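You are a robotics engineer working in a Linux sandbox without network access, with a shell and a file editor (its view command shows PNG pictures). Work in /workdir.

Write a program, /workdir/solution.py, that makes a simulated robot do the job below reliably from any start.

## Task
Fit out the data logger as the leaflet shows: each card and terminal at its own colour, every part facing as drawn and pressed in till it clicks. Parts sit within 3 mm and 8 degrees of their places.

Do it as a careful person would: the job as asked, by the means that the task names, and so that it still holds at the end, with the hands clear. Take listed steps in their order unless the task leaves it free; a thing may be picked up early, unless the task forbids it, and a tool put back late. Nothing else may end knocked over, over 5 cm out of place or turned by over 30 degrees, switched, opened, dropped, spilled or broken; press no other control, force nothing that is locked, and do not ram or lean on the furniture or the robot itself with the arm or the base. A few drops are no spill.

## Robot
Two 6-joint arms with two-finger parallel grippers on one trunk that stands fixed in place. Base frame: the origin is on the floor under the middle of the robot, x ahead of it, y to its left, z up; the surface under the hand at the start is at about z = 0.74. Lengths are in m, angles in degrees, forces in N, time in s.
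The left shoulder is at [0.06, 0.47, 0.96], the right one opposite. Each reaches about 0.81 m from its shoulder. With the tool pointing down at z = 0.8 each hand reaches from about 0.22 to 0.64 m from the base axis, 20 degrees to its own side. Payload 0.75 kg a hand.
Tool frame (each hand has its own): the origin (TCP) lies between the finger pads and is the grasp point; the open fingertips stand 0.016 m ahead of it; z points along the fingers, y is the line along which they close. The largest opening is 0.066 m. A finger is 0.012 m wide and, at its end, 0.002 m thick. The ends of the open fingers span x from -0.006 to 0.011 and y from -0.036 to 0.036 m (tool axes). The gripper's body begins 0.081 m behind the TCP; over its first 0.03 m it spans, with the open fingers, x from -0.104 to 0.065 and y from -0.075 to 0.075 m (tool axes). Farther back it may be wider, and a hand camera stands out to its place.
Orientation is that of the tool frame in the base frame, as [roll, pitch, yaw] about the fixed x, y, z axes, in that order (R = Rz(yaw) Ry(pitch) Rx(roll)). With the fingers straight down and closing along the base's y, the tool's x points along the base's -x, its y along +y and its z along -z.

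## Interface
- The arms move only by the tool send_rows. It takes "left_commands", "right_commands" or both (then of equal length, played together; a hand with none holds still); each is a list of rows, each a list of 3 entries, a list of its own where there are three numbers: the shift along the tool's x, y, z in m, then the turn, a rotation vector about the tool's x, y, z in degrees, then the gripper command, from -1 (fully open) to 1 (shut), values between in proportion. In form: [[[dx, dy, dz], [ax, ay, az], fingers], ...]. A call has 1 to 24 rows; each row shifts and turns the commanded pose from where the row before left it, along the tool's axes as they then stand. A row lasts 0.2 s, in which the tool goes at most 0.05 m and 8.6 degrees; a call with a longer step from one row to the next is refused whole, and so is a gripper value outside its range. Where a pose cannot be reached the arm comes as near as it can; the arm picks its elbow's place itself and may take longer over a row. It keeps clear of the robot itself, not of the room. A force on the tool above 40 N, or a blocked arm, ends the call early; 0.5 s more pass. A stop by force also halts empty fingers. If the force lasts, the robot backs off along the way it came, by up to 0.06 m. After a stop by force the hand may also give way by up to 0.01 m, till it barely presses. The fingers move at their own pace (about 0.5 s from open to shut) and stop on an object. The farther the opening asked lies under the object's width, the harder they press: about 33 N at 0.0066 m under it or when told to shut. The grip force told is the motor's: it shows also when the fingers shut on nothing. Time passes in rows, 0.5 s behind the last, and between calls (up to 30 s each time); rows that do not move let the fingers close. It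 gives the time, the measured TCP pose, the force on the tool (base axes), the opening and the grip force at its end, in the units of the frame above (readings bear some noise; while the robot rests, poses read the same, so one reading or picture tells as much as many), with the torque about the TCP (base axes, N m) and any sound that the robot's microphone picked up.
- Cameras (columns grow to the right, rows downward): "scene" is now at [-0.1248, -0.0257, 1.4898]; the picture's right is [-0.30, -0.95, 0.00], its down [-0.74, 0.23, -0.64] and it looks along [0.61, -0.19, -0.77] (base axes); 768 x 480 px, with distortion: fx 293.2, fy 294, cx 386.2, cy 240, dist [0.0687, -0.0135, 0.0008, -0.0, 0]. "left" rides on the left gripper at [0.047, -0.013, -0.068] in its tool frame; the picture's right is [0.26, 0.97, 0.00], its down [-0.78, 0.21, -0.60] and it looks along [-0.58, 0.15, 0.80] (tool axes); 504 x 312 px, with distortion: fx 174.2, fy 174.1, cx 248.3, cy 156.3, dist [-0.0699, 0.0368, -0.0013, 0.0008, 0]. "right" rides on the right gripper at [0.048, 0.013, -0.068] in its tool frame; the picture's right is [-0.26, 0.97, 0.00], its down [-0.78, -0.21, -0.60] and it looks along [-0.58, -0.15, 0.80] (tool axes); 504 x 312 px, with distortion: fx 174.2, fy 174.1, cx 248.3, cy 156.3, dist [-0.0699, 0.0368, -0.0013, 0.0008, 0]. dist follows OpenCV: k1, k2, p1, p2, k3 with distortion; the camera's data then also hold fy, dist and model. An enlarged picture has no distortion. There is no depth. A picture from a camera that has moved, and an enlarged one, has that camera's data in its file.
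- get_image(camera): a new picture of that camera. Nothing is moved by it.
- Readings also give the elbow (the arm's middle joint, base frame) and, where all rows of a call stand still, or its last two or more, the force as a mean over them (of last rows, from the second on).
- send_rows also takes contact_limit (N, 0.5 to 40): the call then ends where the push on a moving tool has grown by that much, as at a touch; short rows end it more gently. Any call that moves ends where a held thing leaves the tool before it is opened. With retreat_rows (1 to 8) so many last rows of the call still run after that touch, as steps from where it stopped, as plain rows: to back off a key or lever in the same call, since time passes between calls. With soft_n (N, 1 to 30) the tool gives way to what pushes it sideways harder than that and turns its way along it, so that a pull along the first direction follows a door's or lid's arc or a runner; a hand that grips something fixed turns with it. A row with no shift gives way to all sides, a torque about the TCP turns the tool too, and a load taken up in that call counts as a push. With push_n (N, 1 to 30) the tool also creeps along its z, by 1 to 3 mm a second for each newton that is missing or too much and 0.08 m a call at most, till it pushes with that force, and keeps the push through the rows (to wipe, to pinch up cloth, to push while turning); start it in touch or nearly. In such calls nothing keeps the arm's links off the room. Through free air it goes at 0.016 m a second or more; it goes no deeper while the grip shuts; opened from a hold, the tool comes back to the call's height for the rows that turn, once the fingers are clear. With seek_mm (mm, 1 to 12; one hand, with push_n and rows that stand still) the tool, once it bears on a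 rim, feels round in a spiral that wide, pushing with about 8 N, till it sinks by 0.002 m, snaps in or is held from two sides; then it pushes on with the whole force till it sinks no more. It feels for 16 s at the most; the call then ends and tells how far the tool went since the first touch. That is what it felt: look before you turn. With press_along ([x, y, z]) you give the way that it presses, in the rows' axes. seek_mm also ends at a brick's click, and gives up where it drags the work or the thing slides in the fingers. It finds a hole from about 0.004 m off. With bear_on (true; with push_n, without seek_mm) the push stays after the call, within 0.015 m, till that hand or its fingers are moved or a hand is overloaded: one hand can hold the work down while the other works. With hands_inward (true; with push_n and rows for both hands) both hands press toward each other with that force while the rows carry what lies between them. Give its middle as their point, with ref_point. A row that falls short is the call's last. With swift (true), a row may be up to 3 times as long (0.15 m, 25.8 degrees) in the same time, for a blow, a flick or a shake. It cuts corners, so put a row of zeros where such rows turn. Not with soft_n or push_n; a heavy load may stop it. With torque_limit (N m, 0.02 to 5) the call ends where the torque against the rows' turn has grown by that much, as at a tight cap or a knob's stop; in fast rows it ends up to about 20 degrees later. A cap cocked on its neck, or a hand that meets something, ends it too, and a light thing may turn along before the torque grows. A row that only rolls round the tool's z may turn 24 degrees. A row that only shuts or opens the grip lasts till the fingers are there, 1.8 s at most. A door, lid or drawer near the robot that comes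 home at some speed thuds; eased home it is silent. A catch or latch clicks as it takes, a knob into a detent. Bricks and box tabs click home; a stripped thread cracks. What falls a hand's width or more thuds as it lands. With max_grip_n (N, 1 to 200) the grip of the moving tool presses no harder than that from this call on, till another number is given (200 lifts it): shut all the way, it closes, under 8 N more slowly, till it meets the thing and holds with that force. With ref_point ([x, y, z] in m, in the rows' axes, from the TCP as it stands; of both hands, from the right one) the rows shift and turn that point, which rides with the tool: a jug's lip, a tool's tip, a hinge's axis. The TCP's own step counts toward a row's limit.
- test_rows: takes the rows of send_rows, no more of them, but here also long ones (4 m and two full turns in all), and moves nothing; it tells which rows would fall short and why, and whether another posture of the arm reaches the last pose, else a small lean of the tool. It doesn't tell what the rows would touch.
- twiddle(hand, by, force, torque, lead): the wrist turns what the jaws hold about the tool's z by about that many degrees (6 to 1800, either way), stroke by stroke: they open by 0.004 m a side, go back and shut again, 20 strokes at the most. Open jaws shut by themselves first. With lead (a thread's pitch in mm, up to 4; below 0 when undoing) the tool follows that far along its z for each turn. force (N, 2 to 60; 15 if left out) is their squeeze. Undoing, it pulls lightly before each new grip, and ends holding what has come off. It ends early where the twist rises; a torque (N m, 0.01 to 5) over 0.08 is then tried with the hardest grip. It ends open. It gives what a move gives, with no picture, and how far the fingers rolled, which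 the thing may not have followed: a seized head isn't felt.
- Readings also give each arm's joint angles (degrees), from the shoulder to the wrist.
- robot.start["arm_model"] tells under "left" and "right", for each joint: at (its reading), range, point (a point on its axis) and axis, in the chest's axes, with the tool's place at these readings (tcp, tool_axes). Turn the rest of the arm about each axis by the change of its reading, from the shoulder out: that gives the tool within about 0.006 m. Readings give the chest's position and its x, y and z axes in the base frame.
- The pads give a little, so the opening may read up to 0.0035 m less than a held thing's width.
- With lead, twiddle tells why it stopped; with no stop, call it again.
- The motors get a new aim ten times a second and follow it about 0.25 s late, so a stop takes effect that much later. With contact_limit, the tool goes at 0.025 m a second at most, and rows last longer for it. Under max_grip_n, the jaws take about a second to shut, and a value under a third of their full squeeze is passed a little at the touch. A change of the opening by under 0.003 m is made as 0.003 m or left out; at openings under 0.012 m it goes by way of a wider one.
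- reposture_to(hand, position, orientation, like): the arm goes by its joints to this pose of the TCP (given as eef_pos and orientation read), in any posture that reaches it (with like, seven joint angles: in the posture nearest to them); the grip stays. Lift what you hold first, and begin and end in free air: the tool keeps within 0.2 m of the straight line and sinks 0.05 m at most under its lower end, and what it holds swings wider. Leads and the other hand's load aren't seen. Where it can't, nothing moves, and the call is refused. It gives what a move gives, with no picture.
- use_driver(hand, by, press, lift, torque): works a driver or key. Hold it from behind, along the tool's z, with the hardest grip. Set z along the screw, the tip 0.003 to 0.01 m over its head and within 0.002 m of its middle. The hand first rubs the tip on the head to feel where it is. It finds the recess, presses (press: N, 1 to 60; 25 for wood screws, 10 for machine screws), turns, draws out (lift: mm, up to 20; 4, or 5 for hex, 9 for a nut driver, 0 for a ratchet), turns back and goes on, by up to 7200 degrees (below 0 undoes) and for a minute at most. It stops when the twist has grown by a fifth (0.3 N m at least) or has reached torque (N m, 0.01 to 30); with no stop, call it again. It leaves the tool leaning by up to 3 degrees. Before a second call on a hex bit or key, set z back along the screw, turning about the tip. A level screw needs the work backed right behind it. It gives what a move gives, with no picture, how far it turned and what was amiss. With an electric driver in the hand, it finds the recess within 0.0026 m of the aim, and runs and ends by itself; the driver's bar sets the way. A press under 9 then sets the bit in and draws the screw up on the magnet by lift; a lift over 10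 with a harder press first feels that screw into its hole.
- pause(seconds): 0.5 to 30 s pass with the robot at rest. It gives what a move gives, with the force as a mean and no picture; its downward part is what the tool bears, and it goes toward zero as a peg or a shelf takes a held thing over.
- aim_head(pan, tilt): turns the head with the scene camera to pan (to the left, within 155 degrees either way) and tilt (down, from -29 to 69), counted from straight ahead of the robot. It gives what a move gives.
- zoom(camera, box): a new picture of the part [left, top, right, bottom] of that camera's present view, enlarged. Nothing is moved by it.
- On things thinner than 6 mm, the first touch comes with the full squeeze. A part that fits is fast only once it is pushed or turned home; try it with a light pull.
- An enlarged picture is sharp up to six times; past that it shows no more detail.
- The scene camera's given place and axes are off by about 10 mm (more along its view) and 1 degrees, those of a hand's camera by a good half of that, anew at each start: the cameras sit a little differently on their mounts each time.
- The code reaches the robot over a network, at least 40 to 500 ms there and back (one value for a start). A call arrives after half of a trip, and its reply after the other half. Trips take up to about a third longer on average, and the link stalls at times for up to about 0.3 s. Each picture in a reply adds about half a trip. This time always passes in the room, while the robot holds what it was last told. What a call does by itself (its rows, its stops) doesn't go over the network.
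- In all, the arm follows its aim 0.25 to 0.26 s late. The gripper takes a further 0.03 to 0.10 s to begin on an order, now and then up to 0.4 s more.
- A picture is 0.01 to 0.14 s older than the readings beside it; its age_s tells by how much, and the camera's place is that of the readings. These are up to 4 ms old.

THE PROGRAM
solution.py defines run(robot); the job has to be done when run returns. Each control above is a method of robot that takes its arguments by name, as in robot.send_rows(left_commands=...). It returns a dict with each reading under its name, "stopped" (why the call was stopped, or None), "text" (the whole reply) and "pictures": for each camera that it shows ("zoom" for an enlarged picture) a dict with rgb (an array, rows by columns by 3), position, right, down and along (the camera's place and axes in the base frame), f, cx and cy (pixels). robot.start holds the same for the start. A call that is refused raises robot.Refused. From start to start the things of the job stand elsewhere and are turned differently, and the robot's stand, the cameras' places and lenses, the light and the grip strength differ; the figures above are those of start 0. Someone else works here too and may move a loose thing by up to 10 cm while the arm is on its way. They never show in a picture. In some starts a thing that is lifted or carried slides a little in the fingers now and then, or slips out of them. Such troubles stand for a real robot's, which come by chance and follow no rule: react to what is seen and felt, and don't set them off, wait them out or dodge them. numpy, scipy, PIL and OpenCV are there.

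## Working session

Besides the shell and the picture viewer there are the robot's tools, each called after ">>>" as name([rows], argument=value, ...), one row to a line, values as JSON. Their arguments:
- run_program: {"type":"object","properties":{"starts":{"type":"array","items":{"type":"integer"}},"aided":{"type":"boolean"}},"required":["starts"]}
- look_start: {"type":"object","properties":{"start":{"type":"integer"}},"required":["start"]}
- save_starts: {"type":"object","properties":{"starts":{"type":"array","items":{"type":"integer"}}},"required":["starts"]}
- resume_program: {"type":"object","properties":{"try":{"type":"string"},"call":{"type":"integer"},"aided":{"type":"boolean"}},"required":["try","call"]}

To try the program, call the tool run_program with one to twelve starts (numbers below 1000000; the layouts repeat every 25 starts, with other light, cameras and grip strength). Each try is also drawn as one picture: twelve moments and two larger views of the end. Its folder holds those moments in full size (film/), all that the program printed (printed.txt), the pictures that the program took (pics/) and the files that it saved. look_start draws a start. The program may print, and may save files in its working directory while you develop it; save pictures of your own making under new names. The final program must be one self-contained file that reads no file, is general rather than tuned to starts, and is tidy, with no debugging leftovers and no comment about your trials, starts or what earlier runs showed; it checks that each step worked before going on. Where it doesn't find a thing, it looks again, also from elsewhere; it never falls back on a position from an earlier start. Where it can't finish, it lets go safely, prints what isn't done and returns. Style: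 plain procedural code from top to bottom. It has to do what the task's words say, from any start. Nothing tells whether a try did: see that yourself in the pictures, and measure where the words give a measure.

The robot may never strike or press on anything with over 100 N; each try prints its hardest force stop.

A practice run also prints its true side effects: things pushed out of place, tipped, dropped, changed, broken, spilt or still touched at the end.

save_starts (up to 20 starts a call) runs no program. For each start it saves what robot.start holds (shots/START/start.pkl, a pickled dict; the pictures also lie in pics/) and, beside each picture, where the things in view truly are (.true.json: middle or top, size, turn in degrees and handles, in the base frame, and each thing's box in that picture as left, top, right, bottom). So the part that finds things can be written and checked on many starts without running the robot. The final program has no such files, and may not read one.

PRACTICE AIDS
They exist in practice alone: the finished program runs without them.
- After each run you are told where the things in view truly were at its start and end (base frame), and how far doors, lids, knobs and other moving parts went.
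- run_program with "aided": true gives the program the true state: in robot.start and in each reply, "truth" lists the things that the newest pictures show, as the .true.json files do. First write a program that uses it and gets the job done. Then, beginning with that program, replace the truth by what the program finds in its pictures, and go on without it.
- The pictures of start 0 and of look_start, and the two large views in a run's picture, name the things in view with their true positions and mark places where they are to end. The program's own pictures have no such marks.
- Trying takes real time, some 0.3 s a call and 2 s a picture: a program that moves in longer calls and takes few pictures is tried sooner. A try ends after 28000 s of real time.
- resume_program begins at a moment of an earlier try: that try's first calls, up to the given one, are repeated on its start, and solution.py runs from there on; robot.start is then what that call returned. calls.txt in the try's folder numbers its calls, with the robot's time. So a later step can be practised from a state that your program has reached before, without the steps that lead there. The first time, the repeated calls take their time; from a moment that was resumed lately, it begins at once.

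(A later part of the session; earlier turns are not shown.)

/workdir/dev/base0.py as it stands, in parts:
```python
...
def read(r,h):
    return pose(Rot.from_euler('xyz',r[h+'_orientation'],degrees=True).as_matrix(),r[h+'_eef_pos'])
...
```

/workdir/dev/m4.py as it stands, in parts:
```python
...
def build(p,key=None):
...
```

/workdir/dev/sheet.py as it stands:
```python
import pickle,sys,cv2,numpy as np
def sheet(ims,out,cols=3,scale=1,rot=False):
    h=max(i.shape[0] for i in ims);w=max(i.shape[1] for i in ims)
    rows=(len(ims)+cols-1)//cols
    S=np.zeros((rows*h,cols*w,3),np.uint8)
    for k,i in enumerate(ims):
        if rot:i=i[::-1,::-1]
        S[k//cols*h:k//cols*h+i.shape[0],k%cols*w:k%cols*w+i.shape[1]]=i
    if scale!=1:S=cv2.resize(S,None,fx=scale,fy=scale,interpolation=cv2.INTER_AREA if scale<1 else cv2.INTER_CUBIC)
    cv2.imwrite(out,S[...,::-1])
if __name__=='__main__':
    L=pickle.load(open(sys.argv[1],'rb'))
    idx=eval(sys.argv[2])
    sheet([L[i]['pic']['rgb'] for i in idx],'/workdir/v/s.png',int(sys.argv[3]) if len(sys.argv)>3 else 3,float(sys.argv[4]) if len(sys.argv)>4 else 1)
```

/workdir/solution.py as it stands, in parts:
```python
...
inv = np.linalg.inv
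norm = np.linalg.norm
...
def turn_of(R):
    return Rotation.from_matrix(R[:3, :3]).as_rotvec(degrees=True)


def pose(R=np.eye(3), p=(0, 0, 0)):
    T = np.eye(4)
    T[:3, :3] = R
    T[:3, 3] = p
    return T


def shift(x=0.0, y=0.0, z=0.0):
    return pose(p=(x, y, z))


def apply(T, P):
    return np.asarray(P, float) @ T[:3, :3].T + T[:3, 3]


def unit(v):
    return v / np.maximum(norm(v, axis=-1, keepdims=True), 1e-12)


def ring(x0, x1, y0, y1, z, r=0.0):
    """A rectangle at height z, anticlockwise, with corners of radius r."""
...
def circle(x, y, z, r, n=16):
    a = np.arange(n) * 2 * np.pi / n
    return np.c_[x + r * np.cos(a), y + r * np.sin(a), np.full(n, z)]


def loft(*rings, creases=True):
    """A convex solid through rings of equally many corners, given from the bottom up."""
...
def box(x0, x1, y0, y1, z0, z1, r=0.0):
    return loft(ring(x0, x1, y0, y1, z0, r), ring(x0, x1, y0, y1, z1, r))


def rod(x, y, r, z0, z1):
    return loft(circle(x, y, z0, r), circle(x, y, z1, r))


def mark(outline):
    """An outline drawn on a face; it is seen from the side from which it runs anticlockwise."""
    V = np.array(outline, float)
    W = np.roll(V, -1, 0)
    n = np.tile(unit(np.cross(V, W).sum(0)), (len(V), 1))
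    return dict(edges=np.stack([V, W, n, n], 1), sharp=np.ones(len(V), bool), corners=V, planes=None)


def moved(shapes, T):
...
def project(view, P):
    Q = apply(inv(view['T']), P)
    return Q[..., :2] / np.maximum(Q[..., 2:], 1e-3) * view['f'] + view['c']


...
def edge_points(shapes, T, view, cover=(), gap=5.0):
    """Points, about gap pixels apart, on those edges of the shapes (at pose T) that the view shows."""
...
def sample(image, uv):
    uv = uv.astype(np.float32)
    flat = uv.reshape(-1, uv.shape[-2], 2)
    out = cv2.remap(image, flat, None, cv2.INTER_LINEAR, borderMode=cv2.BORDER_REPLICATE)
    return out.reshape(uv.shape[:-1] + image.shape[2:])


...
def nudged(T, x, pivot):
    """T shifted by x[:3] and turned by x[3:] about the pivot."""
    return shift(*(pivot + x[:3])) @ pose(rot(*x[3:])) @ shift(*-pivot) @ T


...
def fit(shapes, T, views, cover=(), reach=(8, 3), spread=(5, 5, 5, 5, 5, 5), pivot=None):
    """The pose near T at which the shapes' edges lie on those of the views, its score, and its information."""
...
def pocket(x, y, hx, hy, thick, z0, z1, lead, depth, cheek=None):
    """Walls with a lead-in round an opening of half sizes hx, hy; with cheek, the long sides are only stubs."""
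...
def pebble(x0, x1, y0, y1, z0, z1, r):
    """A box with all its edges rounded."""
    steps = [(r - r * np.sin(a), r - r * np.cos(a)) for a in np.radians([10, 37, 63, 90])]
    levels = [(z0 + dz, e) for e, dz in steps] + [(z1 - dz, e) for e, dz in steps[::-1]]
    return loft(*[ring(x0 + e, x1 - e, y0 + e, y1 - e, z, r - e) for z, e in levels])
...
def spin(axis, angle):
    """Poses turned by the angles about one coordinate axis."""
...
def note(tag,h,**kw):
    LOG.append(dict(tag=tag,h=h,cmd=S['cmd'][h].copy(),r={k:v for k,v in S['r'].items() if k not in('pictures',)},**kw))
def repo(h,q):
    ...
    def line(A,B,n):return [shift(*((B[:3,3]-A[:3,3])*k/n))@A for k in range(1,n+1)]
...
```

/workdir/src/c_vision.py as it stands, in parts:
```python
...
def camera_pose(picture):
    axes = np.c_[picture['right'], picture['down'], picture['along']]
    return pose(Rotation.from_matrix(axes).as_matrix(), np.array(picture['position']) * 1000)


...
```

```bash
cd /workdir/src; cat > b_things.py <<'EOF'
# ---------------------------------------------------------------- the things of the job
# The chassis' frame has its origin on the jig under the middle of the chassis, x to the rear and y to the left.

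TABLE = 740.0
JIG = 8.0
BOARD = 21.6
SLOTS = {'power card': 62, 'processor card': 34, 'input card': 6, 'memory card': -22}
RACK = {'input card': 142, 'power card': 182, 'memory card': 222, 'processor card': 262}
SOCKETS = {'two way terminal': (2, 62), 'three way terminal': (3, 18), 'four way terminal': (4, -34)}
COLOURS = {'power card': (170, 40, 35), 'processor card': (85, 45, 140), 'input card': (45, 130, 60),
           'memory card': (215, 170, 40), 'two way terminal': (215, 105, 35), 'three way terminal': (75, 175, 80),
           'four way terminal': (150, 150, 150), 'card retainer': (150, 150, 150), 'radio module': (35, 80, 160)}


def fixture_shapes():
    """The jig with its rack, and the empty chassis on it."""
    shapes = [box(-128, 111.5, -300, 300, -JIG, 0, 10), box(-68, 68, -100, 100, 0, 20, 5),
              box(-65, 65, -96.5, 96.5, 20, BOARD, 4), box(-47, -37, -81, -71, BOARD, 23)]
    rim = [box(-72.5, -69.5, -104.4, 104.4, 0, 4.2), box(-69.5, 69.5, -104.4, -101.4, 0, 4.2)]
    shapes += rim + moved(rim, spin(2, 180))
    shapes += [mark(circle(x, y, BOARD, 2.4)) for x in (-59, 59) for y in (-91, 91)]
    for y in SLOTS.values():
        shapes += [box(-29, -21, y - 8, y + 8, BOARD, 22.6)] + pocket(30, y, 15.5, 1.3, 3, BOARD, 28.6, 1.2)
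        shapes += pocket(20, y, 35.25, 1.3, 4, BOARD, 51.7, 2, 4.75)
    for y in RACK.values():
        shapes += pocket(0, y, 35.25, 1.3, 4, 0, 22, 2, 4.75)
    for y in (86, -46):
        shapes += [rod(44, y, 5, BOARD, 82.1), loft(circle(44, y, 82.1, 2.5), circle(44, y, 88.3, 2.5),
                                                    circle(44, y, 89.3, 1.5))]
    for ways, y in SOCKETS.values():
        shapes += pocket(-50, y, 6.4, 3.75 * ways + 0.4, 2, BOARD, 29.3, 1)
    return shapes + pocket(28, -76, 15.4, 10.4, 2, BOARD, 26.8, 1)


def grips_across(axis, width, points, cost=0.0):
    """Tool poses in a part's frame that close along its x or y with the fingertips at one of the points."""
    return [(shift(*p) @ spin(2, 90 * (1 - axis)) @ spin(1, angle) @ spin(2, flip) @ shift(-2.6, 0, -16), width, cost)
            for p in points for angle in range(0, 360, 6) for flip in (0, 180)]


def resting(shapes, middle, up):
    """The pose in which a part lies on the plane z = 0 with that side up and its middle over the origin."""
    T = pose(Rotation.align_vectors([[0, 0, 1]], [unit(np.array(up, float))])[0].as_matrix()) @ shift(*-middle)
    return shift(z=-min(apply(T, s['corners'])[:, 2].min() for s in shapes)) @ T


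def make_part(name, shapes, middle, homes, depth, grips, ups, presses, twins=(), spots=()):
    """homes: where it may end. depth: how far it goes in. ups: the sides that can lie up, the steady ones first.
    presses: where a finger presses it home. twins: turns that leave its outline the same. spots: its dark holes."""
    middle = np.array(middle, float)
    return dict(name=name, shapes=shapes, middle=middle, homes=homes, depth=depth, presses=presses, spots=spots,
                grips=np.array([g[0] for g in grips]), widths=np.array([g[1] for g in grips]),
                costs=np.array([g[2] for g in grips]), rests=[resting(shapes, middle, up) for up in ups],
                twins=[shift(*middle) @ T @ shift(*-middle) for T in [np.eye(4), *twins]],
                colour=np.array(COLOURS[name], float), T=None, done=False)


def make_card(name):
    shapes = [box(-35, 35, -0.8, 0.8, 5.4, 60), box(-5, 25, -0.8, 0.8, 0, 5.4), pebble(-28, 4, -7, 7, 56, 74, 2),
              mark(ring(-25.5, 1.5, -4, 4, 74.1))]
    grips = grips_across(1, 14, [(-6, 0, 62)]) + grips_across(0, 32, [(-12, 0, 66)], 3.0)
    return make_part(name, shapes, (-4, 0, 48), [shift(20, SLOTS[name], BOARD)], 30.1, grips,
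                     [(0, 1, 0.1), (0, -1, 0.1)], [(-4, 0, 74)])


def make_retainer():
    holes = [mark(circle(0, y, 10, 2.7)) for y in (-66, 66)]
    shapes = [box(-7, 7, -73, 73, 0, 10, 3)] + holes + moved(holes, shift(z=10) @ spin(1, 180))
    turns = [np.eye(4)] + [shift(z=5) @ spin(axis, 180) @ shift(z=-5) for axis in range(3)]
    grips = sum((grips_across(0, 14, [(0, y, 5)], (y / 45) ** 2) for y in (-56, -40, -20, 0, 20, 40, 56)), [])
    return make_part('card retainer', shapes, (0, 0, 5), [shift(44, 20, 82.1) @ T for T in turns], 7.2, grips,
                     [(0, 0, 1), (1, 0, 0)], [(0, -55, 10), (0, 55, 10)])


def make_radio():
    antenna = loft(circle(11, 0, 24.2, 2.9), circle(11, 0, 25.7, 3.9), circle(11, 0, 47, 3.9), circle(11, 0, 48.5, 2.9))
    shapes = [box(-15, 15, -10, 10, 0, 7.3), pebble(-18, 18, -12, 12, 7.3, 19.4, 2), box(-14, 4, -9, 9, 19.4, 20.4),
              rod(11, 0, 2.9, 19.4, 24.2), antenna]
    grips = grips_across(0, 36, [(0, 0, 12.5)]) + grips_across(1, 24, [(0, 0, 12.5)])
    return make_part('radio module', shapes, (0, 0, 12), [shift(28, -76, BOARD)], 5.2, grips,
                     [(0, 0, 1), (0, 1, 0), (0, -1, 0), (1, 0, 0), (-1, 0, 0)], [(-4, 0, 20.4)])


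def make_terminal(name):
    ways, y = SOCKETS[name]
    w = 3.75 * ways
    shapes = [loft(ring(-5, 5, 1 - w, w - 1, 0), ring(-6, 6, -w, w, 1), ring(-6, 6, -w, w, 19)), box(-4, 6, -w, w, 19, 23)]
    places = 7.5 * np.arange(ways) - w + 3.75
    grips = grips_across(1, 2 * w, [(0, 0, 14)]) + grips_across(0, 12, [(0, 0, 14)], 0.5)
    return make_part(name, shapes, (0, 0, 11.5), [shift(-50, y, BOARD)], 7.7, grips,
                     [(0, 0, 1), (1, 0, 0), (-1, 0, 0), (0, 1, 0), (0, -1, 0), (0, 0, -1)], [(1, 0, 23)])


FIXTURE = fixture_shapes()
PARTS = [make_card(name) for name in reversed(SLOTS)] + [make_retainer(), make_radio()]
PARTS += [make_terminal(name) for name in SOCKETS]
WORLD = {'chassis': None, 'scene': np.eye(4)}


def standing_shapes(but=None):
    """In the chassis' frame: the fixture and those parts that stand in it."""
    shapes = list(FIXTURE)
    for part in PARTS:
        if part is not but and part.get('lodged'):
            shapes += moved(part['shapes'], inv(WORLD['chassis']) @ part['T'])
    return shapes


def loose_shapes(but=None):
    return [s for part in PARTS if part is not but and part['T'] is not None and not part.get('lodged')
            for s in moved(part['shapes'], part['T'])]


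EOF
cat > d_arms.py <<'EOF'
# ---------------------------------------------------------------- the arms

SIDE = {'left': 1, 'right': -1}
LOW = np.array([-175, -104, 11.3, -175, 0, -175])
HIGH = np.array([175, 70, 178, 175, 126, 175])
STIFFNESS = np.array([6.0, 4.8, 4.0, 1.0, 2.5, 1.0])  # N m for each degree
STICTION = np.array([0.08, 0.7, 0.35, 0.0, 0.1, 0.0])
ARMS = {hand: dict(grip=-1.0, lead=np.array([0, -1.1, -0.4, 0, 0, 0]), slack=np.zeros(6), error=np.zeros(9),
                   doubt=np.diag(np.square([1.5, 1.5, 2, 2.5, 2.5, 2.5, 10, 10, 5])), held=None) for hand in SIDE}


def frames(hand, q):
    """The frames of the six joints and of the tool, for one set of joint angles or many."""
    q, s = np.asarray(q, float), SIDE[hand]
    waist = shift(60, 470 * s, 960) @ spin(2, -s * q[..., 0])
    shoulder = waist @ spin(1, q[..., 1])
    elbow = shoulder @ shift(60, 0, 300) @ spin(1, q[..., 2])
    forearm = elbow @ shift(z=300) @ spin(2, -s * q[..., 3])
    wrist = forearm @ spin(1, q[..., 4])
    roll = wrist @ spin(2, -s * q[..., 5])
    return waist, shoulder, elbow, forearm, wrist, roll, roll @ shift(z=199.7)


def jacobian(hand, q):
    """The tool's shift and turn for each degree of each joint."""
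    F, s = frames(hand, q), SIDE[hand]
    axes = np.array([-s * F[k][:3, 2] if k in (0, 3, 5) else F[k][:3, 1] for k in range(6)])
    levers = np.array([F[6][:3, 3] - F[k][:3, 3] for k in range(6)])
    return np.r_[np.radians(np.cross(axes, levers)).T, axes.T]


def solve_joints(hand, T):
    """The joint angles that put an ideal arm's tool at T; nan where that is too far."""
    s = SIDE[hand]
    d = T[..., :3, 3] - 199.7 * T[..., :3, 2] - [60, 470 * s, 960]
    upper, offset = np.hypot(60, 300), np.arctan2(60, 300)
    cosine = ((d ** 2).sum(-1) - upper ** 2 - 300 ** 2) / (600 * upper)
    bend = np.arccos(np.where(np.abs(cosine) < 1, cosine, np.nan))
    lift = np.arctan2(np.hypot(d[..., 0], d[..., 1]), d[..., 2])
    lift = lift - np.arctan2(300 * np.sin(bend), upper + 300 * np.cos(bend))
    heading = np.arctan2(d[..., 1], d[..., 0])
    R = spin(1, -np.degrees(lift + bend)) @ spin(2, -np.degrees(heading)) @ T
    return np.degrees(np.stack([-s * heading, lift - offset, bend + offset, -s * np.arctan2(R[..., 1, 2], R[..., 0, 2]),
                                np.arccos(R[..., 2, 2].clip(-1, 1)), -s * np.arctan2(R[..., 2, 1], -R[..., 2, 0])], -1))


def tool_at(hand, q):
    """Where the tool truly is when the joints read q, by what the hand's camera has shown of the arm's errors."""
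    error = ARMS[hand]['error']
    return shift(*error[6:]) @ frames(hand, q + error[:6])[6]


def joints_for(hand, T):
    """What the joints read when the tool truly is at T."""
    error = ARMS[hand]['error']
    q = solve_joints(hand, shift(*-error[6:]) @ T) - error[:6]
    return (q + 180) % 360 - 180


def tool_now(hand):
    return tool_at(hand, ARMS[hand]['q'])


def leaning(heading, lean, flip=0):
    """The tool pointing down and leaning toward the heading; with a flip of 180 its camera is on the upper side."""
    return spin(2, heading) @ spin(1, 180 - np.asarray(lean, float)) @ spin(2, flip)


def note_pose(hand, T):
    """Takes in a read pose of the tool. The farther the arm has gone, the less its known errors hold."""
    arm = ARMS[hand]
    q = solve_joints(hand, T)
    travel = min(np.abs(q - arm.get('q', q)).max(), 40.0)
    arm['doubt'] = arm['doubt'] + np.diag(np.square([0.02, 0.03, 0.04, 0.07, 0.06, 0.07, 0.1, 0.1, 0.1])) * travel
    arm['read'], arm['q'] = T, q


def note_reply(reply):
    for hand in SIDE:
        turn = Rotation.from_euler('xyz', reply[hand + '_orientation'], degrees=True).as_matrix()
        note_pose(hand, pose(turn, np.array(reply[hand + '_eef_pos']) * 1000))
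        ARMS[hand]['width'] = reply[hand + '_gripper_width'] * 1000
        ARMS[hand]['force'] = np.array(reply[hand + '_force'])
    return reply


def jump(robot, hand, q):
    """Goes by the joints to q, which also makes the commanded pose known."""
    arm = ARMS[hand]
    T = frames(hand, q + arm['lead'])[6]
    note_reply(robot.reposture_to(hand=hand, position=(T[:3, 3] / 1000).tolist(), like=np.insert(q, 2, 0).tolist(),
                                  orientation=Rotation.from_matrix(T[:3, :3]).as_euler('xyz', degrees=True).tolist()))
    arm.update(aim=T, slack=np.zeros(6))


def send(robot, hand, aims, hold=1):
    """Commands the tool through the poses, a row for each. Gives the last reply."""
    arm = ARMS[hand]
    chain = [arm['aim'], *aims]
    chain += chain[-1:] * hold
    steps = [inv(a) @ b for a, b in zip(chain, chain[1:])]
    rows = [[(D[:3, 3] / 1000).tolist(), turn_of(D).tolist(), arm['grip']] for D in steps]
    for k in range(0, len(rows), 24):
        reply = note_reply(robot.send_rows(**{hand + '_commands': rows[k:k + 24]}))
        if reply['stopped']:
            print('  stop:', reply['stopped'])  #D
            arm.update(aim=arm['read'], slack=np.zeros(6))
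            return reply
    arm['aim'] = chain[-1]
    return reply


def between(hand, a, b, pace):
    """Joint angles from a to b, a left out, so close that the tool goes less than pace and 7.5 degrees at a time."""
    T = frames(hand, np.linspace(a, b, 21))[6]
    D = inv(T[:-1]) @ T[1:]
    count = 20 * max(norm(D[:, :3, 3], axis=1).max() / pace, norm(turn_of(D), axis=1).max() / 7.5)
    return np.linspace(a, b, int(count) + 2)[1:]


def follow(robot, hand, path, pace=35.0, load=0.0):
    """Leads the joints through the path, ahead of them by their sag and stiction, ending with a downward load in N."""
    arm = ARMS[hand]
    push = -np.degrees(jacobian(hand, path[-1])[2]) * load / 1000 / STIFFNESS
    last, command, commands = arm['q'], solve_joints(hand, arm['aim']), []
    for k, goal in enumerate(path):
        for q in between(hand, last, goal, pace):
            arm['slack'] = np.clip(arm['slack'] + 8 * (q - last), -STICTION, STICTION)
            wanted = q + arm['lead'] + (STICTION * np.sign(push) + push if load else arm['slack'])
            wanted[2] = max(wanted[2], 16.0)
            commands += list(between(hand, command, wanted, max(pace, 20.0) + 12))
            last, command = q, wanted
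    return send(robot, hand, frames(hand, commands)[6])


def straight(hand, T):
    """Joint angles along the straight way from where the tool is to T, as far as the arm can follow it."""
    start = tool_now(hand)
    x = np.r_[T[:3, 3] - start[:3, 3], turn_of(T @ inv(start))]
    shares = np.linspace(0, 1, int(norm(x[:3]) / 15) + 2)[1:]
    path = joints_for(hand, nudged(start, shares[:, None] * x, start[:3, 3]))
    steps = np.abs(np.diff(np.r_[[ARMS[hand]['q']], path], axis=0)).max(1)
    good = (steps < 90) & (path > LOW).all(1) & (path < HIGH).all(1)
    return path[np.logical_and.accumulate(good)]


def glide(robot, hand, T, pace=20.0):
    """Moves the tool straight to T. Tells whether it could set out for all the way and was not stopped."""
    path = straight(hand, T)
    if not len(path):
        return False
    return not follow(robot, hand, path, pace)['stopped'] and norm(tool_at(hand, path[-1]) - T) < 0.1


def settle(robot, hand, T, point=(0, 0, 11), within=0.7, tries=5):
    """Brings the tool to T in free air, and corrects till the point that rides with it is there."""
    arm = ARMS[hand]
    for _ in range(tries):
        if not glide(robot, hand, T):
            return False
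        arm['lead'] = arm['lead'] + np.clip(joints_for(hand, T) - arm['q'], -1, 1)
        miss = (apply(tool_now(hand), point) - apply(T, point)) * [1, 1, 0.6]
        print('    miss', miss.round(1), turn_of(tool_now(hand) @ inv(T)).round(1), 'lead', arm['lead'].round(1))  #D
        if norm(miss) < within:
            break
    return norm(miss) < within + 2.5


def set_fingers(robot, hand, opening):
    """Opens the fingers to that width, or shuts them with 0. Gives the width that they have come to."""
    ARMS[hand]['grip'] = float(np.clip(1 - opening / 33, -1, 1))
    send(robot, hand, [], 4)
    return ARMS[hand]['width']


def finger_shapes(width):
    w = width / 2
    return [loft(*[ring(x0, x1, *sorted([s * (w + inner), s * (w + outer)]), z) for x0, x1, inner, outer, z in
                   ((-28, 33, 4, 26, -52), (-22, 32, 3, 25, -35), (-3.3, 8.5, -0.7, 2.8, 17))]) for s in (-1, 1)]


def finger_outline(width):
    """The fingers' edges as their own hand's camera sees them."""
    edge = np.array([[13.7, 15.5, -15], [7.5, 1.76, 16], [7.5, 0, 16], [-2.3, 0, 16], [-18.8, 4.5, -30]])
    return [line(((edge + [0, width / 2, 0]) * [1, s, 1])[::s], (1, 0, 0)) for s in (-1, 1)]


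EOF
cat > e_see.py <<'EOF'
# ---------------------------------------------------------------- looking

LENSES = {}


def zoom(robot, camera, T, point, times):
    """An enlarged picture round the point, from the camera that is at T."""
    lens = LENSES[camera]
    Q = apply(inv(T), point)
    xy = Q[:2] / max(Q[2], 1e-3)
    r2 = min(xy @ xy, 2.0)
    middle = xy * (1 + lens['dist'][0] * r2 + lens['dist'][1] * r2 ** 2) * lens['f'] + [lens['cx'], lens['cy']]
    size = np.array(lens['rgb'].shape[1::-1])
    half = size / times / 2
    middle = np.clip(middle, half, size - half)
    return robot.zoom(camera=camera, box=np.r_[middle - half, middle + half].round().astype(int).tolist())['pictures']['zoom']


def hand_view(robot, hand, point, times):
    """A view of the point from the hand's camera, placed where that camera is believed to be."""
    arm = ARMS[hand]
    picture = zoom(robot, hand, tool_now(hand) @ arm['mount'], point, times)
    note_pose(hand, camera_pose(picture) @ inv(arm['told']))
    return make_view(picture, tool_now(hand) @ arm['mount'], moved(finger_shapes(arm['width']), tool_now(hand)))


def find_mount(robot, hand):
    """Finds where the hand's camera really sits, from the outline of the open fingers."""
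    arm = ARMS[hand]
    arm['mount'] = arm['told']
    view = dict(hand_view(robot, hand, apply(tool_now(hand), (2, 0, 5)), 1.7), T=arm['told'], cover=[])
    outline = finger_outline(arm['width'])
    P, _, normal = edge_points(outline, np.eye(4), view, 8)
    grey = view['tone'].mean(2)
    grey = cv2.GaussianBlur(np.minimum(grey, np.percentile(grey, 15) + 0.5), (0, 0), 2.5)
    shifts = np.mgrid[-20:21:2, -20:21:2, -20:21:2].reshape(3, -1).T
    uv = project(view, P + shifts[:, None])
    best = shifts[(sample(grey, uv - 5 * normal) - sample(grey, uv + 5 * normal)).mean(1).argmax()]
    x, score, _ = fit(outline, np.eye(4), [view], doubt([8, 8, 8, 0.4, 0.4, 0.4]), arm['told'][:3, 3],
                      np.r_[best, 0, 0, 0], (16, 8, 4))
    arm['mount'] = inv(nudged(np.eye(4), x, arm['told'][:3, 3])) @ arm['told']
    print('  mount', hand, x.round(1), round(score, 2))  #D
    return score > 0.5


def scene_view(robot, point, times):
    picture = zoom(robot, 'scene', WORLD['scene'] @ WORLD['head'], point, times)
    return make_view(picture, WORLD['scene'] @ camera_pose(picture))


def find_chassis(robot):
    """Finds the chassis with the scene camera, and that camera's error from the chassis' standing level."""
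    cards = [s for part in PARTS if part['name'] in RACK for s in moved(part['shapes'], shift(y=RACK[part['name']]))]
    shapes = FIXTURE + cards
    for pan, tilt in ((-3, 48), (-20, 45), (15, 45)):
        robot.aim_head(pan=pan, tilt=tilt)
        WORLD['head'] = camera_pose(robot.get_image(camera='scene')['pictures']['scene'])
        T = shift(540, 0, TABLE + JIG) @ shift(y=700 * np.tan(np.radians(pan)))
        view = scene_view(robot, T[:3, 3], 2.0)
        T = locate(shapes, T, [view], doubt([45, 70, 8, 1, 1, 6]), T[:3, 3], 25000)['T']
        views = [scene_view(robot, apply(T, (0, y, 20)), 4.5) for y in (-110, 140)]
        found = locate(shapes, T, views, doubt([5, 5, 5, 1, 1, 1]), T[:3, 3])
        print('  chassis', found['T'][:3, 3].round(1), turn_of(found['T']).round(1), round(found['score'], 2))  #D
        if found['score'] > 0.4:
            T, eye = found['T'], WORLD['head'][:3, 3]
            tilted = Rotation.align_vectors([[0, 0, 1]], [T[:3, 2]])[0].as_rotvec(degrees=True)
            level = nudged(np.eye(4), np.r_[0, 0, 0, 0.7 * tilted], eye)
            middle = apply(level, T[:3, 3])
            WORLD['chassis'] = shift(middle[0], middle[1], TABLE + JIG) @ spin(2, turn_of(T)[2])
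            WORLD['scene'] = WORLD['chassis'] @ inv(T)
            return True
    return False


def tool_doubt(hand):
    """How the tool's true pose hangs on the arm's errors, and how uncertain it therefore is."""
    arm = ARMS[hand]
    J = np.c_[jacobian(hand, arm['q'] + arm['error'][:6]), np.eye(6)[:, :3]]
    return J, J @ arm['doubt'] @ J.T + doubt([0.3, 0.3, 0.3, 0.1, 0.1, 0.1])


def take_bearings(hand, views, but=None):
    """Corrects what is known of the arm's errors by where the fixture is in the views of its camera."""
    arm = ARMS[hand]
    cover = loose_shapes(but)
    if arm['held']:
        cover += moved(arm['held']['shapes'], tool_now(hand) @ arm['hold'])
    J, spread = tool_doubt(hand)
    found = locate(standing_shapes(but), WORLD['chassis'], [dict(v, cover=v['cover'] + cover) for v in views], spread,
                   tool_now(hand)[:3, 3], 20000 if np.trace(spread) > 150 else 3000)
    print('  bearings', hand, found['x'].round(1), round(found['score'], 2), 'prior', np.sqrt(np.diag(spread)).round(1))  #D
    if found['score'] < 0.35:
        return False
    before = tool_now(hand)
    true = WORLD['chassis'] @ inv(found['T']) @ before
    gain = arm['doubt'] @ J.T @ inv(J @ arm['doubt'] @ J.T)
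    for _ in range(3):
        now = tool_now(hand)
        arm['error'] = arm['error'] + gain @ np.r_[true[:3, 3] - now[:3, 3], turn_of(true @ inv(now))]
    arm['doubt'] = arm['doubt'] - gain @ (J @ arm['doubt'] @ J.T - inv(found['H']) * 4 - doubt([0.3] * 3 + [0.15] * 3)) @ gain.T
    for view in views:
        view.update(T=true @ inv(before) @ view['T'], cover=moved(view['cover'], true @ inv(before)))
    print('    error', arm['error'].round(1))  #D
    return True


def see_held(hand, views, loose=1.0):
    """Finds how the part sits in the fingers. Tells whether it was seen."""
    arm = ARMS[hand]
    tool = tool_now(hand)
    spread = doubt([2 * loose, 0.6, 2 * loose, 1.5, 4 * loose, 1.5], tool)
    cover = moved(standing_shapes(arm['held']), WORLD['chassis'])
    found = locate(arm['held']['shapes'], tool @ arm['hold'], [dict(v, cover=v['cover'] + cover) for v in views], spread,
                   apply(tool, (2.6, 0, 12)), 2000)
    print('  held', (tool[:3, :3].T @ found['x'].reshape(2, 3).T).T.ravel().round(1), round(found['score'], 2))  #D
    if found['score'] > 0.4:
        arm['hold'] = inv(tool) @ found['T']
    return found['score'] > 0.4


EOF
cat > f_plan.py <<'EOF'
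# ---------------------------------------------------------------- planning

CELL = 2.0
CORNER = np.array([0.0, -900.0])
SLICES = np.array([16, 12, 8, 4, 0, -5, -10, -16, -23, -30, -37, -45, -52])
FINGER = np.array([(np.interp(z, [-52, -35, 16], x), np.interp(z, [-52, -35, 16], y), z) for z in SLICES
                   for x in ([-27, -21, -2.3], [2.6, 2.6, 2.6], [32, 31, 7.5]) for y in ([6, 5, 0], [25, 24, 1.8])])
BODY = np.array([(x, y, z) for x in (-24, 0, 24) for y in range(-75, 76, 15) for z in (-81, -111)]
                + [(x, y, z) for x in (-55, -80, -104) for y in (-24, 0, 24) for z in (-100, -135)]
                + [(x, y, z) for x, z in ((42, -74), (54, -66), (65, -84), (45, -110)) for y in (-20, 0, 20)], float)


def height_maps(but=None):
    """How high things stand round each place: for the fingers, for the gripper's body and for the arm."""
    chassis = WORLD['chassis']
    clutter = [box(-110, 400, -900, -385, 0, 150), box(-110, 400, 480, 900, 0, 150), box(195, 400, -900, 900, 0, 280)]
    shapes = moved(standing_shapes(but) + clutter, chassis) + loose_shapes(but) + [box(0, 185, -900, 900, 0, 835)]
    heights = np.full((900, 480), TABLE, np.float32)
    for s in sorted(shapes, key=lambda s: s['corners'][:, 2].max()):
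        outline = cv2.convexHull(((s['corners'][:, :2] - CORNER) / CELL * 16).astype(np.int32))
        cv2.fillConvexPoly(heights, outline, float(s['corners'][:, 2].max()), shift=4)
    return [cv2.dilate(heights, cv2.getStructuringElement(cv2.MORPH_ELLIPSE, (n, n))) for n in (3, 9, 35)]


def above(heights, P):
    cells = ((P[..., :2] - CORNER) / CELL + 0.5).astype(int)
    return P[..., 2] - heights[cells[..., 1].clip(0, 899), cells[..., 0].clip(0, 479)]


def room(maps, hand, q, opening):
    """How far the fingers, and how far the rest of the arm, are above what lies under them, for many postures."""
    tools = tool_at(hand, q)
    P = apply(tools, np.r_[FINGER, FINGER * [1, -1, 1]])
    P += np.repeat([0.5, -0.5], len(FINGER))[:, None] * (tools[:, :3, 1] * np.reshape(opening, (-1, 1)))[:, None]
    links = np.concatenate([apply(frames(hand, q)[3], [(0, 0, 0), (0, 0, -70), (0, 0, -140)]),
                            apply(tools, [(0, 0, -150)])], 1)
    body = np.minimum(above(maps[1], apply(tools, BODY)).min(1), above(maps[2], links).min(1) - 35)
    return above(maps[0], P).min(1), body


def strain(maps, hand, tools, openings, rise=25.0):
    """How awkward each tool pose is for the arm, coming straight down to it from rise above; inf where it won't do."""
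    cost = np.full(len(tools), np.inf)
    index = np.flatnonzero(tools[:, 2, 2] < -0.3)
    q, high = joints_for(hand, tools[index]), joints_for(hand, shift(z=rise) @ tools[index])
    spare = [6, 6, 25, 8, 13, 8]
    good = ((np.minimum(q, high) > LOW + spare) & (np.maximum(q, high) < HIGH - 8) & (np.abs(q - high) < 60)).all(1)
    index, q = index[good], q[good]
    if len(index):
        openings = np.broadcast_to(openings, len(tools))[index]
        fingers, body = room(maps, hand, q, openings)
        fingers = np.minimum(fingers, room(maps, hand, q, np.maximum(openings - 10, 0))[0])
        lean = np.degrees(np.arccos(-tools[index, 2, 2].clip(-1, 1)))
        cost[index] = np.where((fingers > 0.4) & (body > 3), (lean / 50) ** 2 + (np.maximum(62 - q[:, 2], 0) / 20) ** 2
                               + (np.maximum(30 - q[:, 4], 0) / 20) ** 2 + (np.maximum(15 - body, 0) / 12) ** 2
                               + (np.maximum(4 - fingers, 0) / 5) ** 2, np.inf)
    return cost


def grip_costs(part, maps, T, spare):
    """For each hand and each grip, the cost of holding the part at T with the fingers opening by spare."""
    tools = T @ part['grips']
    level = np.flatnonzero(np.abs(tools[:, 2, 1]) < 0.35)
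    costs = np.full((2, len(tools)), np.inf)
    for k, hand in enumerate(SIDE):
        costs[k, level] = strain(maps, hand, tools[level], part['widths'][level] + spare) + part['costs'][level] / 2
    return costs.ravel()


def resting_places(part, maps):
    """Poses in which the part may be set down on the way."""
    chassis = WORLD['chassis']
    if part['name'] in RACK:
        places = [shift(y=y) for y in RACK.values()] + [shift(20, y, BOARD) for y in SLOTS.values()]
        taken = [other['T'][:3, 3] for other in PARTS if other['name'] in RACK and other['T'] is not None]
        return [chassis @ T for T in places if (norm(apply(chassis, T[:3, 3]) - taken, axis=1) > 20).all()]
    places = []
    for x, y in ((320, 0), (330, 60), (330, -60), (340, -150), (340, -250), (340, 150)):
        for rest in part['rests'][:1 if part['name'] == 'card retainer' else 3]:
            for T in shift(x, y, TABLE) @ spin(2, np.arange(0, 360, 30)) @ rest:
                P = apply(T, np.concatenate([s['corners'] for s in part['shapes']] + [[part['middle']]]))
                if (P[:, 2] - above(maps[2], P) < TABLE + 1).all():
                    places.append(T)
    return places


def plan(part, shunned=()):
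    """The first move of the best way home for the part: hand, grip, where to, and whether that is its home."""
    maps = height_maps(part)
    homes = [WORLD['chassis'] @ T for T in part['homes']]
    start = grip_costs(part, maps, part['T'], 12)
    for hand, grip in shunned:
        alike = np.abs(part['grips'] - part['grips'][grip])[:, :3, :3].max((1, 2)) < 0.3
        start[list(SIDE).index(hand) * len(alike) + np.flatnonzero(alike)] += 3
    places = list(homes)
    onward = 1.5 * np.array([grip_costs(part, maps, T, 6) for T in homes])
    if (start + onward).min() > 7:
        places += resting_places(part, maps)
        costs = np.array([grip_costs(part, maps, T, 12) for T in places[len(homes):]]).reshape(-1, len(start))
        left = np.full(len(costs), np.inf)
        for _ in range(3):
            best = np.r_[onward, costs + left[:, None]].min(0)
            left = 5 + (costs + best).min(1)
        onward = np.r_[onward, costs + left[:, None]]
    total = start + onward
    place, choice = np.unravel_index(total.argmin(), total.shape)
    print('  plan', part['name'], total.min().round(1), start[choice].round(1), 'home' if place < len(homes) else places[place][:3, 3].round())  #D
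    if np.isinf(total.min()):
        return None
    side, grip = divmod(choice, len(part['grips']))
    return list(SIDE)[side], grip, places[place], place < len(homes)


def travel(robot, hand, T):
    """Takes the tool to T over whatever stands in the way. Tells whether it got there."""
    arm = ARMS[hand]
    start, goal, maps = arm['q'], joints_for(hand, T), height_maps(arm['held'])
    if not ((goal > LOW) & (goal < HIGH)).all():
        return False
    routes = []
    for lift in (0, 5, 10, 16, 24, 34, 46):
        up = np.array([0, lift, 0, 0, 0, 0])
        route = [start, start - up, goal - up, goal]
        q = np.concatenate([between(hand, a, b, 8) for a, b in zip(route, route[1:])])
        clear = np.minimum(*room(maps, hand, q, arm['width']))
        if arm['held']:
            P = np.concatenate([s['corners'] for s in arm['held']['shapes']] + [[arm['held']['middle']]])
            clear = np.minimum(clear, above(maps[1], apply(tool_at(hand, q) @ arm['hold'], P)).min(1))
        way = np.cumsum(norm(np.diff(tool_at(hand, np.r_[[start], q])[:, :3, 3], axis=0), axis=1))
        wanted = np.minimum(35, np.minimum(clear[0] + way / 3, clear[-1] + (way[-1] - way) / 3) - 4)
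        routes.append((min((clear - wanted).min(), 0), -lift, route[1:] if lift else [goal]))
    shortfall, lift, route = max(routes, key=lambda r: r[:2])
    print('  travel', hand, goal.round(), 'lift', -lift, 'short', round(shortfall, 1))  #D
    if shortfall < -25 or follow(robot, hand, route)['stopped']:
        return False
    arm['lead'] = arm['lead'] + np.clip(goal - arm['q'], -1, 1)
    return np.abs(goal - arm['q']).max() < 8


def park(robot, hand):
    return travel(robot, hand, shift(310, 480 * SIDE[hand], 1030) @ leaning(0, 0))


EOF
cat > dbg.py <<'EOF'


# ---- dev hooks
import pickle, time, sys
np.set_printoptions(precision=2, suppress=True, linewidth=200)
LOG = []
VIEWS = {}
_locate = locate
_make_view = make_view
def make_view(picture, T, cover=()):
    v = _make_view(picture, T, cover); v['id'] = len(VIEWS); VIEWS[v['id']] = {k: picture[k] for k in ('rgb', 'f', 'cx', 'cy')}
    return v
def _slim(shapes):
    return [dict(s, edges=s['edges'].astype(np.float32)) for s in shapes]
def locate(shapes, T, views, spread, pivot, *a, **k):
    r = _locate(shapes, T, views, spread, pivot, *a, **k)
    LOG.append(dict(by=sys._getframe(1).f_code.co_name, T=T, spread=spread, pivot=pivot, r=r, args=a,
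                    views=[dict(id=v['id'], T=v['T'], uv0=edge_points(shapes, T, v, 4)[1].astype(np.float32), uv=edge_points(shapes, r['T'], v, 3)[1].astype(np.float32)) for v in views]))
    print('   [%d]' % (len(LOG) - 1), end='')
    return r
_run = run
def run(robot):
    t = time.process_time()
    try:
        _run(robot)
    finally:
        for v in VIEWS.values():
            v['rgb'] = cv2.imencode('.jpg', v['rgb'], [cv2.IMWRITE_JPEG_QUALITY, 97, cv2.IMWRITE_JPEG_SAMPLING_FACTOR, cv2.IMWRITE_JPEG_SAMPLING_FACTOR_444])[1]
        pickle.dump(dict(LOG=LOG, VIEWS=VIEWS, EXTRA=globals().get('EXTRA'), WORLD=WORLD), open('log.pkl', 'wb'))
        print('cpu', round(time.process_time() - t), 'pictures', len(VIEWS))
        print('.\n' * 800)
EOF
cat > build.sh <<'EOF'
#!/bin/bash
# build.sh [job file]: dev build;  build.sh final: tidy build
cd /workdir/src
cat [a-f]_*.py > ../dev/lib.py
if [ "$1" = final ]; then cat [a-g]_*.py | grep -v '#D$' > ../solution.py
else cat [a-f]_*.py ${1:-g_job.py} dbg.py > ../solution.py; fi
python3 -c "import ast;ast.parse(open('/workdir/solution.py').read())"
EOF
chmod +x build.sh
cat > ../dev/show.py <<'EOF'
import pickle,sys,glob,cv2,numpy as np
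from sheet import sheet
def load(run):
    d=pickle.load(open(glob.glob(f'/workdir/runs/{int(run):03d}_*/log.pkl')[0],'rb'))
    for v in d['VIEWS'].values():v['rgb']=cv2.imdecode(v['rgb'],1)
    return d
def tile(d,i,scale=1.0,first=False):
    l=d['LOG'][i];out=[]
    for v in l['views']:
        im=d['VIEWS'][v['id']]['rgb'];s=scale*504/im.shape[1]*1.3
        im=cv2.resize(im,None,fx=s,fy=s,interpolation=cv2.INTER_CUBIC)
        for key,col in(('uv0',(0,255,255)),('uv',(255,0,255)))[0 if first else 1:]:
            for u,w in (v[key]+.5)*s-.5:cv2.circle(im,(int(u*16),int(w*16)),10,col,-1,cv2.LINE_AA,4)
        cv2.putText(im,f"{i} {l['by']} {l['r']['score']:.2f}",(4,16),0,.5,(255,255,0),1,cv2.LINE_AA);out.append(im)
    return out
if __name__=='__main__':
    d=load(sys.argv[1]);idx=eval(sys.argv[2]);cols=int(sys.argv[3]) if len(sys.argv)>3 else 3
    sheet(sum((tile(d,i,float(sys.argv[4]) if len(sys.argv)>4 else 1,len(sys.argv)>5) for i in idx),[]),'/workdir/v/s.png',cols)
EOF
cat > t1.py <<'EOF'
def wake(robot):
    note_reply(robot.start)
    LENSES.update(robot.start['pictures'])
    for hand, arm in ARMS.items():
        arm['told'] = inv(arm['read']) @ camera_pose(robot.start['pictures'][hand])
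        jump(robot, hand, joints_for(hand, shift(310, 480 * SIDE[hand], 1030) @ leaning(0, 0)))
        find_mount(robot, hand)
    find_chassis(robot)
    for part in PARTS:
        if part['name'] in RACK:
            part.update(T=WORLD['chassis'] @ shift(y=RACK[part['name']]), lodged=True)


def run(robot):
    wake(robot)
    C = WORLD['chassis']
    hand = 'left'; arm = ARMS[hand]
    travel(robot, hand, C @ shift(-30, 150, 190) @ leaning(-20, 45, 180))
    take_bearings(hand, [hand_view(robot, hand, apply(C, (0, 100, 20)), 1.5)])
    for part in PARTS[3], PARTS[2]:
        hand, grip, place, home = plan(part)
        G = part['grips'][grip]; print(hand, G.round(2))
        set_fingers(robot, hand, 28)
        travel(robot, hand, shift(z=40) @ part['T'] @ G)
        take_bearings(hand, [hand_view(robot, hand, apply(part['T'], (0, 0, 40)), 1.7)])
        settle(robot, hand, shift(z=20) @ part['T'] @ G)
        settle(robot, hand, part['T'] @ G)
        take_bearings(hand, [hand_view(robot, hand, apply(part['T'], (0, 0, 50)), 1.7)])
        settle(robot, hand, part['T'] @ G)
        print('width', set_fingers(robot, hand, 0), arm['force'])
        arm.update(held=part, hold=inv(tool_now(hand)) @ part['T']); part['lodged'] = False
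        views = [hand_view(robot, hand, apply(part['T'], (0, 0, 50)), 1.7)]
        take_bearings(hand, views, part); see_held(hand, views)
        print('card', (inv(C) @ tool_now(hand) @ arm['hold'])[:3, 3], turn_of(inv(C) @ tool_now(hand) @ arm['hold']))
        for z in (12, 25, 45):
            glide(robot, hand, shift(z=z) @ part['T'] @ inv(arm['hold'])); print('lift', arm['force'], arm['width'], (tool_now(hand) @ arm['hold'] - part['T'])[:3, 3])
        travel(robot, hand, shift(z=62) @ place @ inv(arm['hold']))
        for z in (45, 33, 33):
            views = [hand_view(robot, hand, apply(tool_now(hand) @ arm['hold'], (0, 0, 35)), 1.7)]
            take_bearings(hand, views, part); see_held(hand, views)
            settle(robot, hand, shift(z=z) @ place @ inv(arm['hold']), arm['hold'][:3, 3])
        for z in (24, 18, 10, 5, 0):
            glide(robot, hand, shift(z=z) @ place @ inv(arm['hold']), 5)
            D = inv(place) @ tool_now(hand) @ arm['hold']; print('down', z, arm['force'], D[:3, 3], turn_of(D))
        for load in (0, 5, 10, 15, 20, 25, 30):
            reply = follow(robot, hand, [arm['q']], load=load)
            D = inv(place) @ tool_now(hand) @ arm['hold']; print('load', load, arm['force'], D[:3, 3], turn_of(D), arm['width'], [(k, v) for k, v in reply.items() if 'sound' in k or 'heard' in k])
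            if 'click' in reply['text']:
                print(reply['text']); print(reply.keys()); break
        follow(robot, hand, [arm['q']])
        views = [hand_view(robot, hand, apply(tool_now(hand) @ arm['hold'], (0, 0, 35)), 1.7)]
        take_bearings(hand, views, part); see_held(hand, views)
        D = inv(place) @ tool_now(hand) @ arm['hold']; print('seated', arm['force'], D[:3, 3], turn_of(D))
        set_fingers(robot, hand, 21)
        part.update(T=place, lodged=True); arm['held'] = None
        glide(robot, hand, shift(z=40) @ tool_now(hand))
    park(robot, hand)
EOF
./build.sh t1.py
```

```text
(no output)
```

>>> run_program(starts=[0])

```text
start 0: the program crashed; ended at 85 s after 65 calls; force stops 0; side effects: none; picture: runs/011_start0/film.png
truly, at the start (base frame, m): power card middle [0.543, 0.137, 0.785], turned -90.0 degrees; processor card middle [0.543, 0.217, 0.785], turned -90.0 degrees; input card middle [0.543, 0.097, 0.785], turned -90.0 degrees; memory card middle [0.543, 0.177, 0.785], turned -90.0 degrees; card retainer middle [0.563, -0.31, 0.753], turned -121.0 degrees; radio module middle [0.524, -0.189, 0.76], turned 52.0 degrees; two way terminal middle [0.266, -0.13, 0.746], turned -87.0 degrees; three way terminal middle [0.428, -0.148, 0.754], turned 142.0 degrees; four way terminal middle [0.443, -0.279, 0.754], turned 50.0 degrees; red work t-shirt middle [0.527, -0.512, 0.784], its own corners (two of the hem, then the upper outer ends) [[0.433, -0.52, 0.743], [0.537, -0.494, 0.742], [0.446, -0.637, 0.752], [0.459, -0.453, 0.741]], the middle of its top edge [0.636, -0.544, 0.744], 12% lying open; logger chassis middle [0.543, -0.045, 0.793], turned -90.0 degrees; logger assembly jig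 middle [0.535, -0.045, 0.755], turned -90.0 degrees; yellow bench cloth middle [0.738, 0.645, 0.764], its own corners [[0.802, 0.673, 0.742], [0.807, 0.585, 0.761], [0.679, 0.571, 0.754], [0.803, 0.756, 0.741]], 17% lying open
truly, at the end (base frame, m): power card middle [0.559, 0.01, 0.807], turned -90.0 degrees; processor card middle [0.543, 0.217, 0.785], turned -90.0 degrees; input card middle [0.543, 0.097, 0.785], turned -90.0 degrees; memory card middle [0.543, 0.177, 0.785], turned -90.0 degrees; card retainer middle [0.563, -0.31, 0.753], turned -121.0 degrees; radio module middle [0.524, -0.189, 0.76], turned 51.0 degrees; two way terminal middle [0.266, -0.13, 0.746], turned -87.0 degrees; three way terminal middle [0.428, -0.148, 0.754], turned 142.0 degrees; four way terminal middle [0.443, -0.279, 0.754], turned 50.0 degrees; logger chassis middle [0.543, -0.045, 0.793], turned -90.0 degrees; logger assembly jig middle [0.535, -0.045, 0.755], turned -90.0 degrees; data logger leaflet middle [0.784, 0.025, 0.873], turned -94.0 degrees; red work t-shirt middle [0.527, -0.512, 0.784], its own corners (two of the hem, then the upper outer ends) [[0.433, -0.52, 0.743], [0.537, -0.494, 0.742], [0.446, -0.637, 0.752], [0.459, -0.453, 0.741]], the middle of its top edge [0.636, -0.544, 0.744], 12% lying open
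 0.74 -0.13] 12.7 []
load 30 [ 8.8 -8.2 30.1] [-13.68  -4.77  -3.38] [0.64 0.85 0.01] 13.0 []
   [13]  bearings left [ 0.3 -0.3 -0.3 -0.1  0.  -0. ] 0.57 prior [1.  1.1 1.5 0.3 0.3 0.3]
    error [-0.2 -0.   0.2  2.4  1.8 -0.6 15.   0.8  2.9]
   [14]  held [-0.3  0.3 -1.2 -1.3  2.3  2.1] 0.58
seated [-2.2  3.   1. ] [-13.03  -5.22  -1.47] [ 1.26 -1.7  -2.54]
  plan processor card inf inf home
cpu 6 pictures 13
.
.
.
.
.
.
.
.
.
.
.
.
.
.
.
.
.
.
.
.
.
.
.
.
.
.
.
.
.
.
.
.
.
.
.
.
.
.
.
.
.
.
.
.
.
.
.
.
.
.
.
.
.
.
.
.
.
.
.
.
.
.
.
.
.
.
.
.
.
.
.
.
.
.
.
.
.
.
.
.
.
.
.
.
.
.
.
.
.
.
.
.
.
.
.
.
.
.
.
.
.
.
.
.
.
.
.
.
.
.
.
.
.
.
.
.
.
.
.
.
.
.
.
.
.
.
.
.
.
.
.
.
.
.
.
.
.
.
.
.
.
.
.
.
.
.
.
.
.
.
.
.
.
.
.
.
.
.
.
.
.
.
.
.
.
.
.
.
.
.
.
.
.
.
.
.
.
.
.
.
.
.
.
.
.
.
.
.
.
.
.
.
.
.
.
.
.
.
.
.
.
.
.
.
.
.
.
.
.
.
.
.
.
.
.
.
.
.
.
.
.
.
.
.
.
.
.
.
.
.
.
.
.
.
.
.
.
.
.
.
.
.
.
.
.
.
.
.
.
.
.
.
.
.
.
.
.
.
.
.
.
.
.
.
.
.
.
.
.
.
.
.
.
.
.
.
.
.
.
.
.
.
.
.
.
.
.
.
.
.
.
.
.
.
.
.
.
.
.
.
.
.
.
.
.
.
.
.
.
.
.
.
.
.
.
.
.
.
.
.
.
.
.
.
.
.
.
.
.
.
.
.
.
.
.
.
.
.
.
.
.
.
.
.
.
.
.
.
.
.
.
.
.
.
.
.
.
.
.
.
.
.
.
.
.
.
.
.
.
.
.
.
.
.
.
.
.
.
.
.
.
.
.
.
.
.
.
.
.
.
.
.
.
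.
.
.
.
.
.
.
.
.
.
.
.
.
.
.
.
.
.
.
.
.
.
.
.
.
.
.
.
.
.
.
.
.
.
.
.
.
.
.
.
.
.
.
.
.
.
.
.
.
.
.
.
.
.
.
.
.
.
.
.
.
.
.
.
.
.
.
.
.
.
.
.
.
.
.
.
.
.
.
.
.
.
.
.
.
.
.
.
.
.
.
.
.
.
.
.
.
.
.
.
.
.
.
.
.
.
.
.
.
.
.
.
.
.
.
.
.
.
.
.
.
.
.
.
.
.
.
.
.
.
.
.
.
.
.
.
.
.
.
.
.
.
.
.
.
.
.
.
.
.
.
.
.
.
.
.
.
.
.
.
.
.
.
.
.
.
.
.
.
.
.
.
.
.
.
.
.
.
.
.
.
.
.
.
.
.
.
.
.
.
.
.
.
.
.
.
.
.
.
.
.
.
.
.
.
.
.
.
.
.
.
.
.
.
.
.
.
.
.
.
.
.
.
.
.
.
.
.
.
.
.
.
.
.
.
.
.
.
.
.
.
.
.
.
.
.
.
.
.
.
.
.
.
.
.
.
.
.
.
.
.
.
.
.
.
.
.
.
.
.
.
.
.
.
.
.
.
.
.
.
.
.
.
.
.
.
.
.
.
.
.
.
.
.
.
.
.
.
.
.
.
.
.
.
.
.
.
.
.
.
.
.
.
.
.
.
.
.
.
.
.
.
.
.
.
.
.
.
.
.
.
.
.
.
.
.
.
.
.
.
.
.
.
.
.
.
.
.
.
.
.
.
.
.
.
.
.
.
.
.
.
.
.
.
.
.
.
.
.
.
.
.
.
.
.
.
.
.
.
.
.
.
.
.
.
.
.
.
.
.
.
.
.
.
.
.
.
.
.
.
.
.
.
.
.
.
.

Traceback (most recent call last):
  File "solution.py", line 949, in run
    _run(robot)
    ~~~~^^^^^^^
  File "solution.py", line 888, in run
    hand, grip, place, home = plan(part)
    ^^^^^^^^^^^^^^^^^^^^^^^
TypeError: cannot unpack non-iterable NoneType object
```

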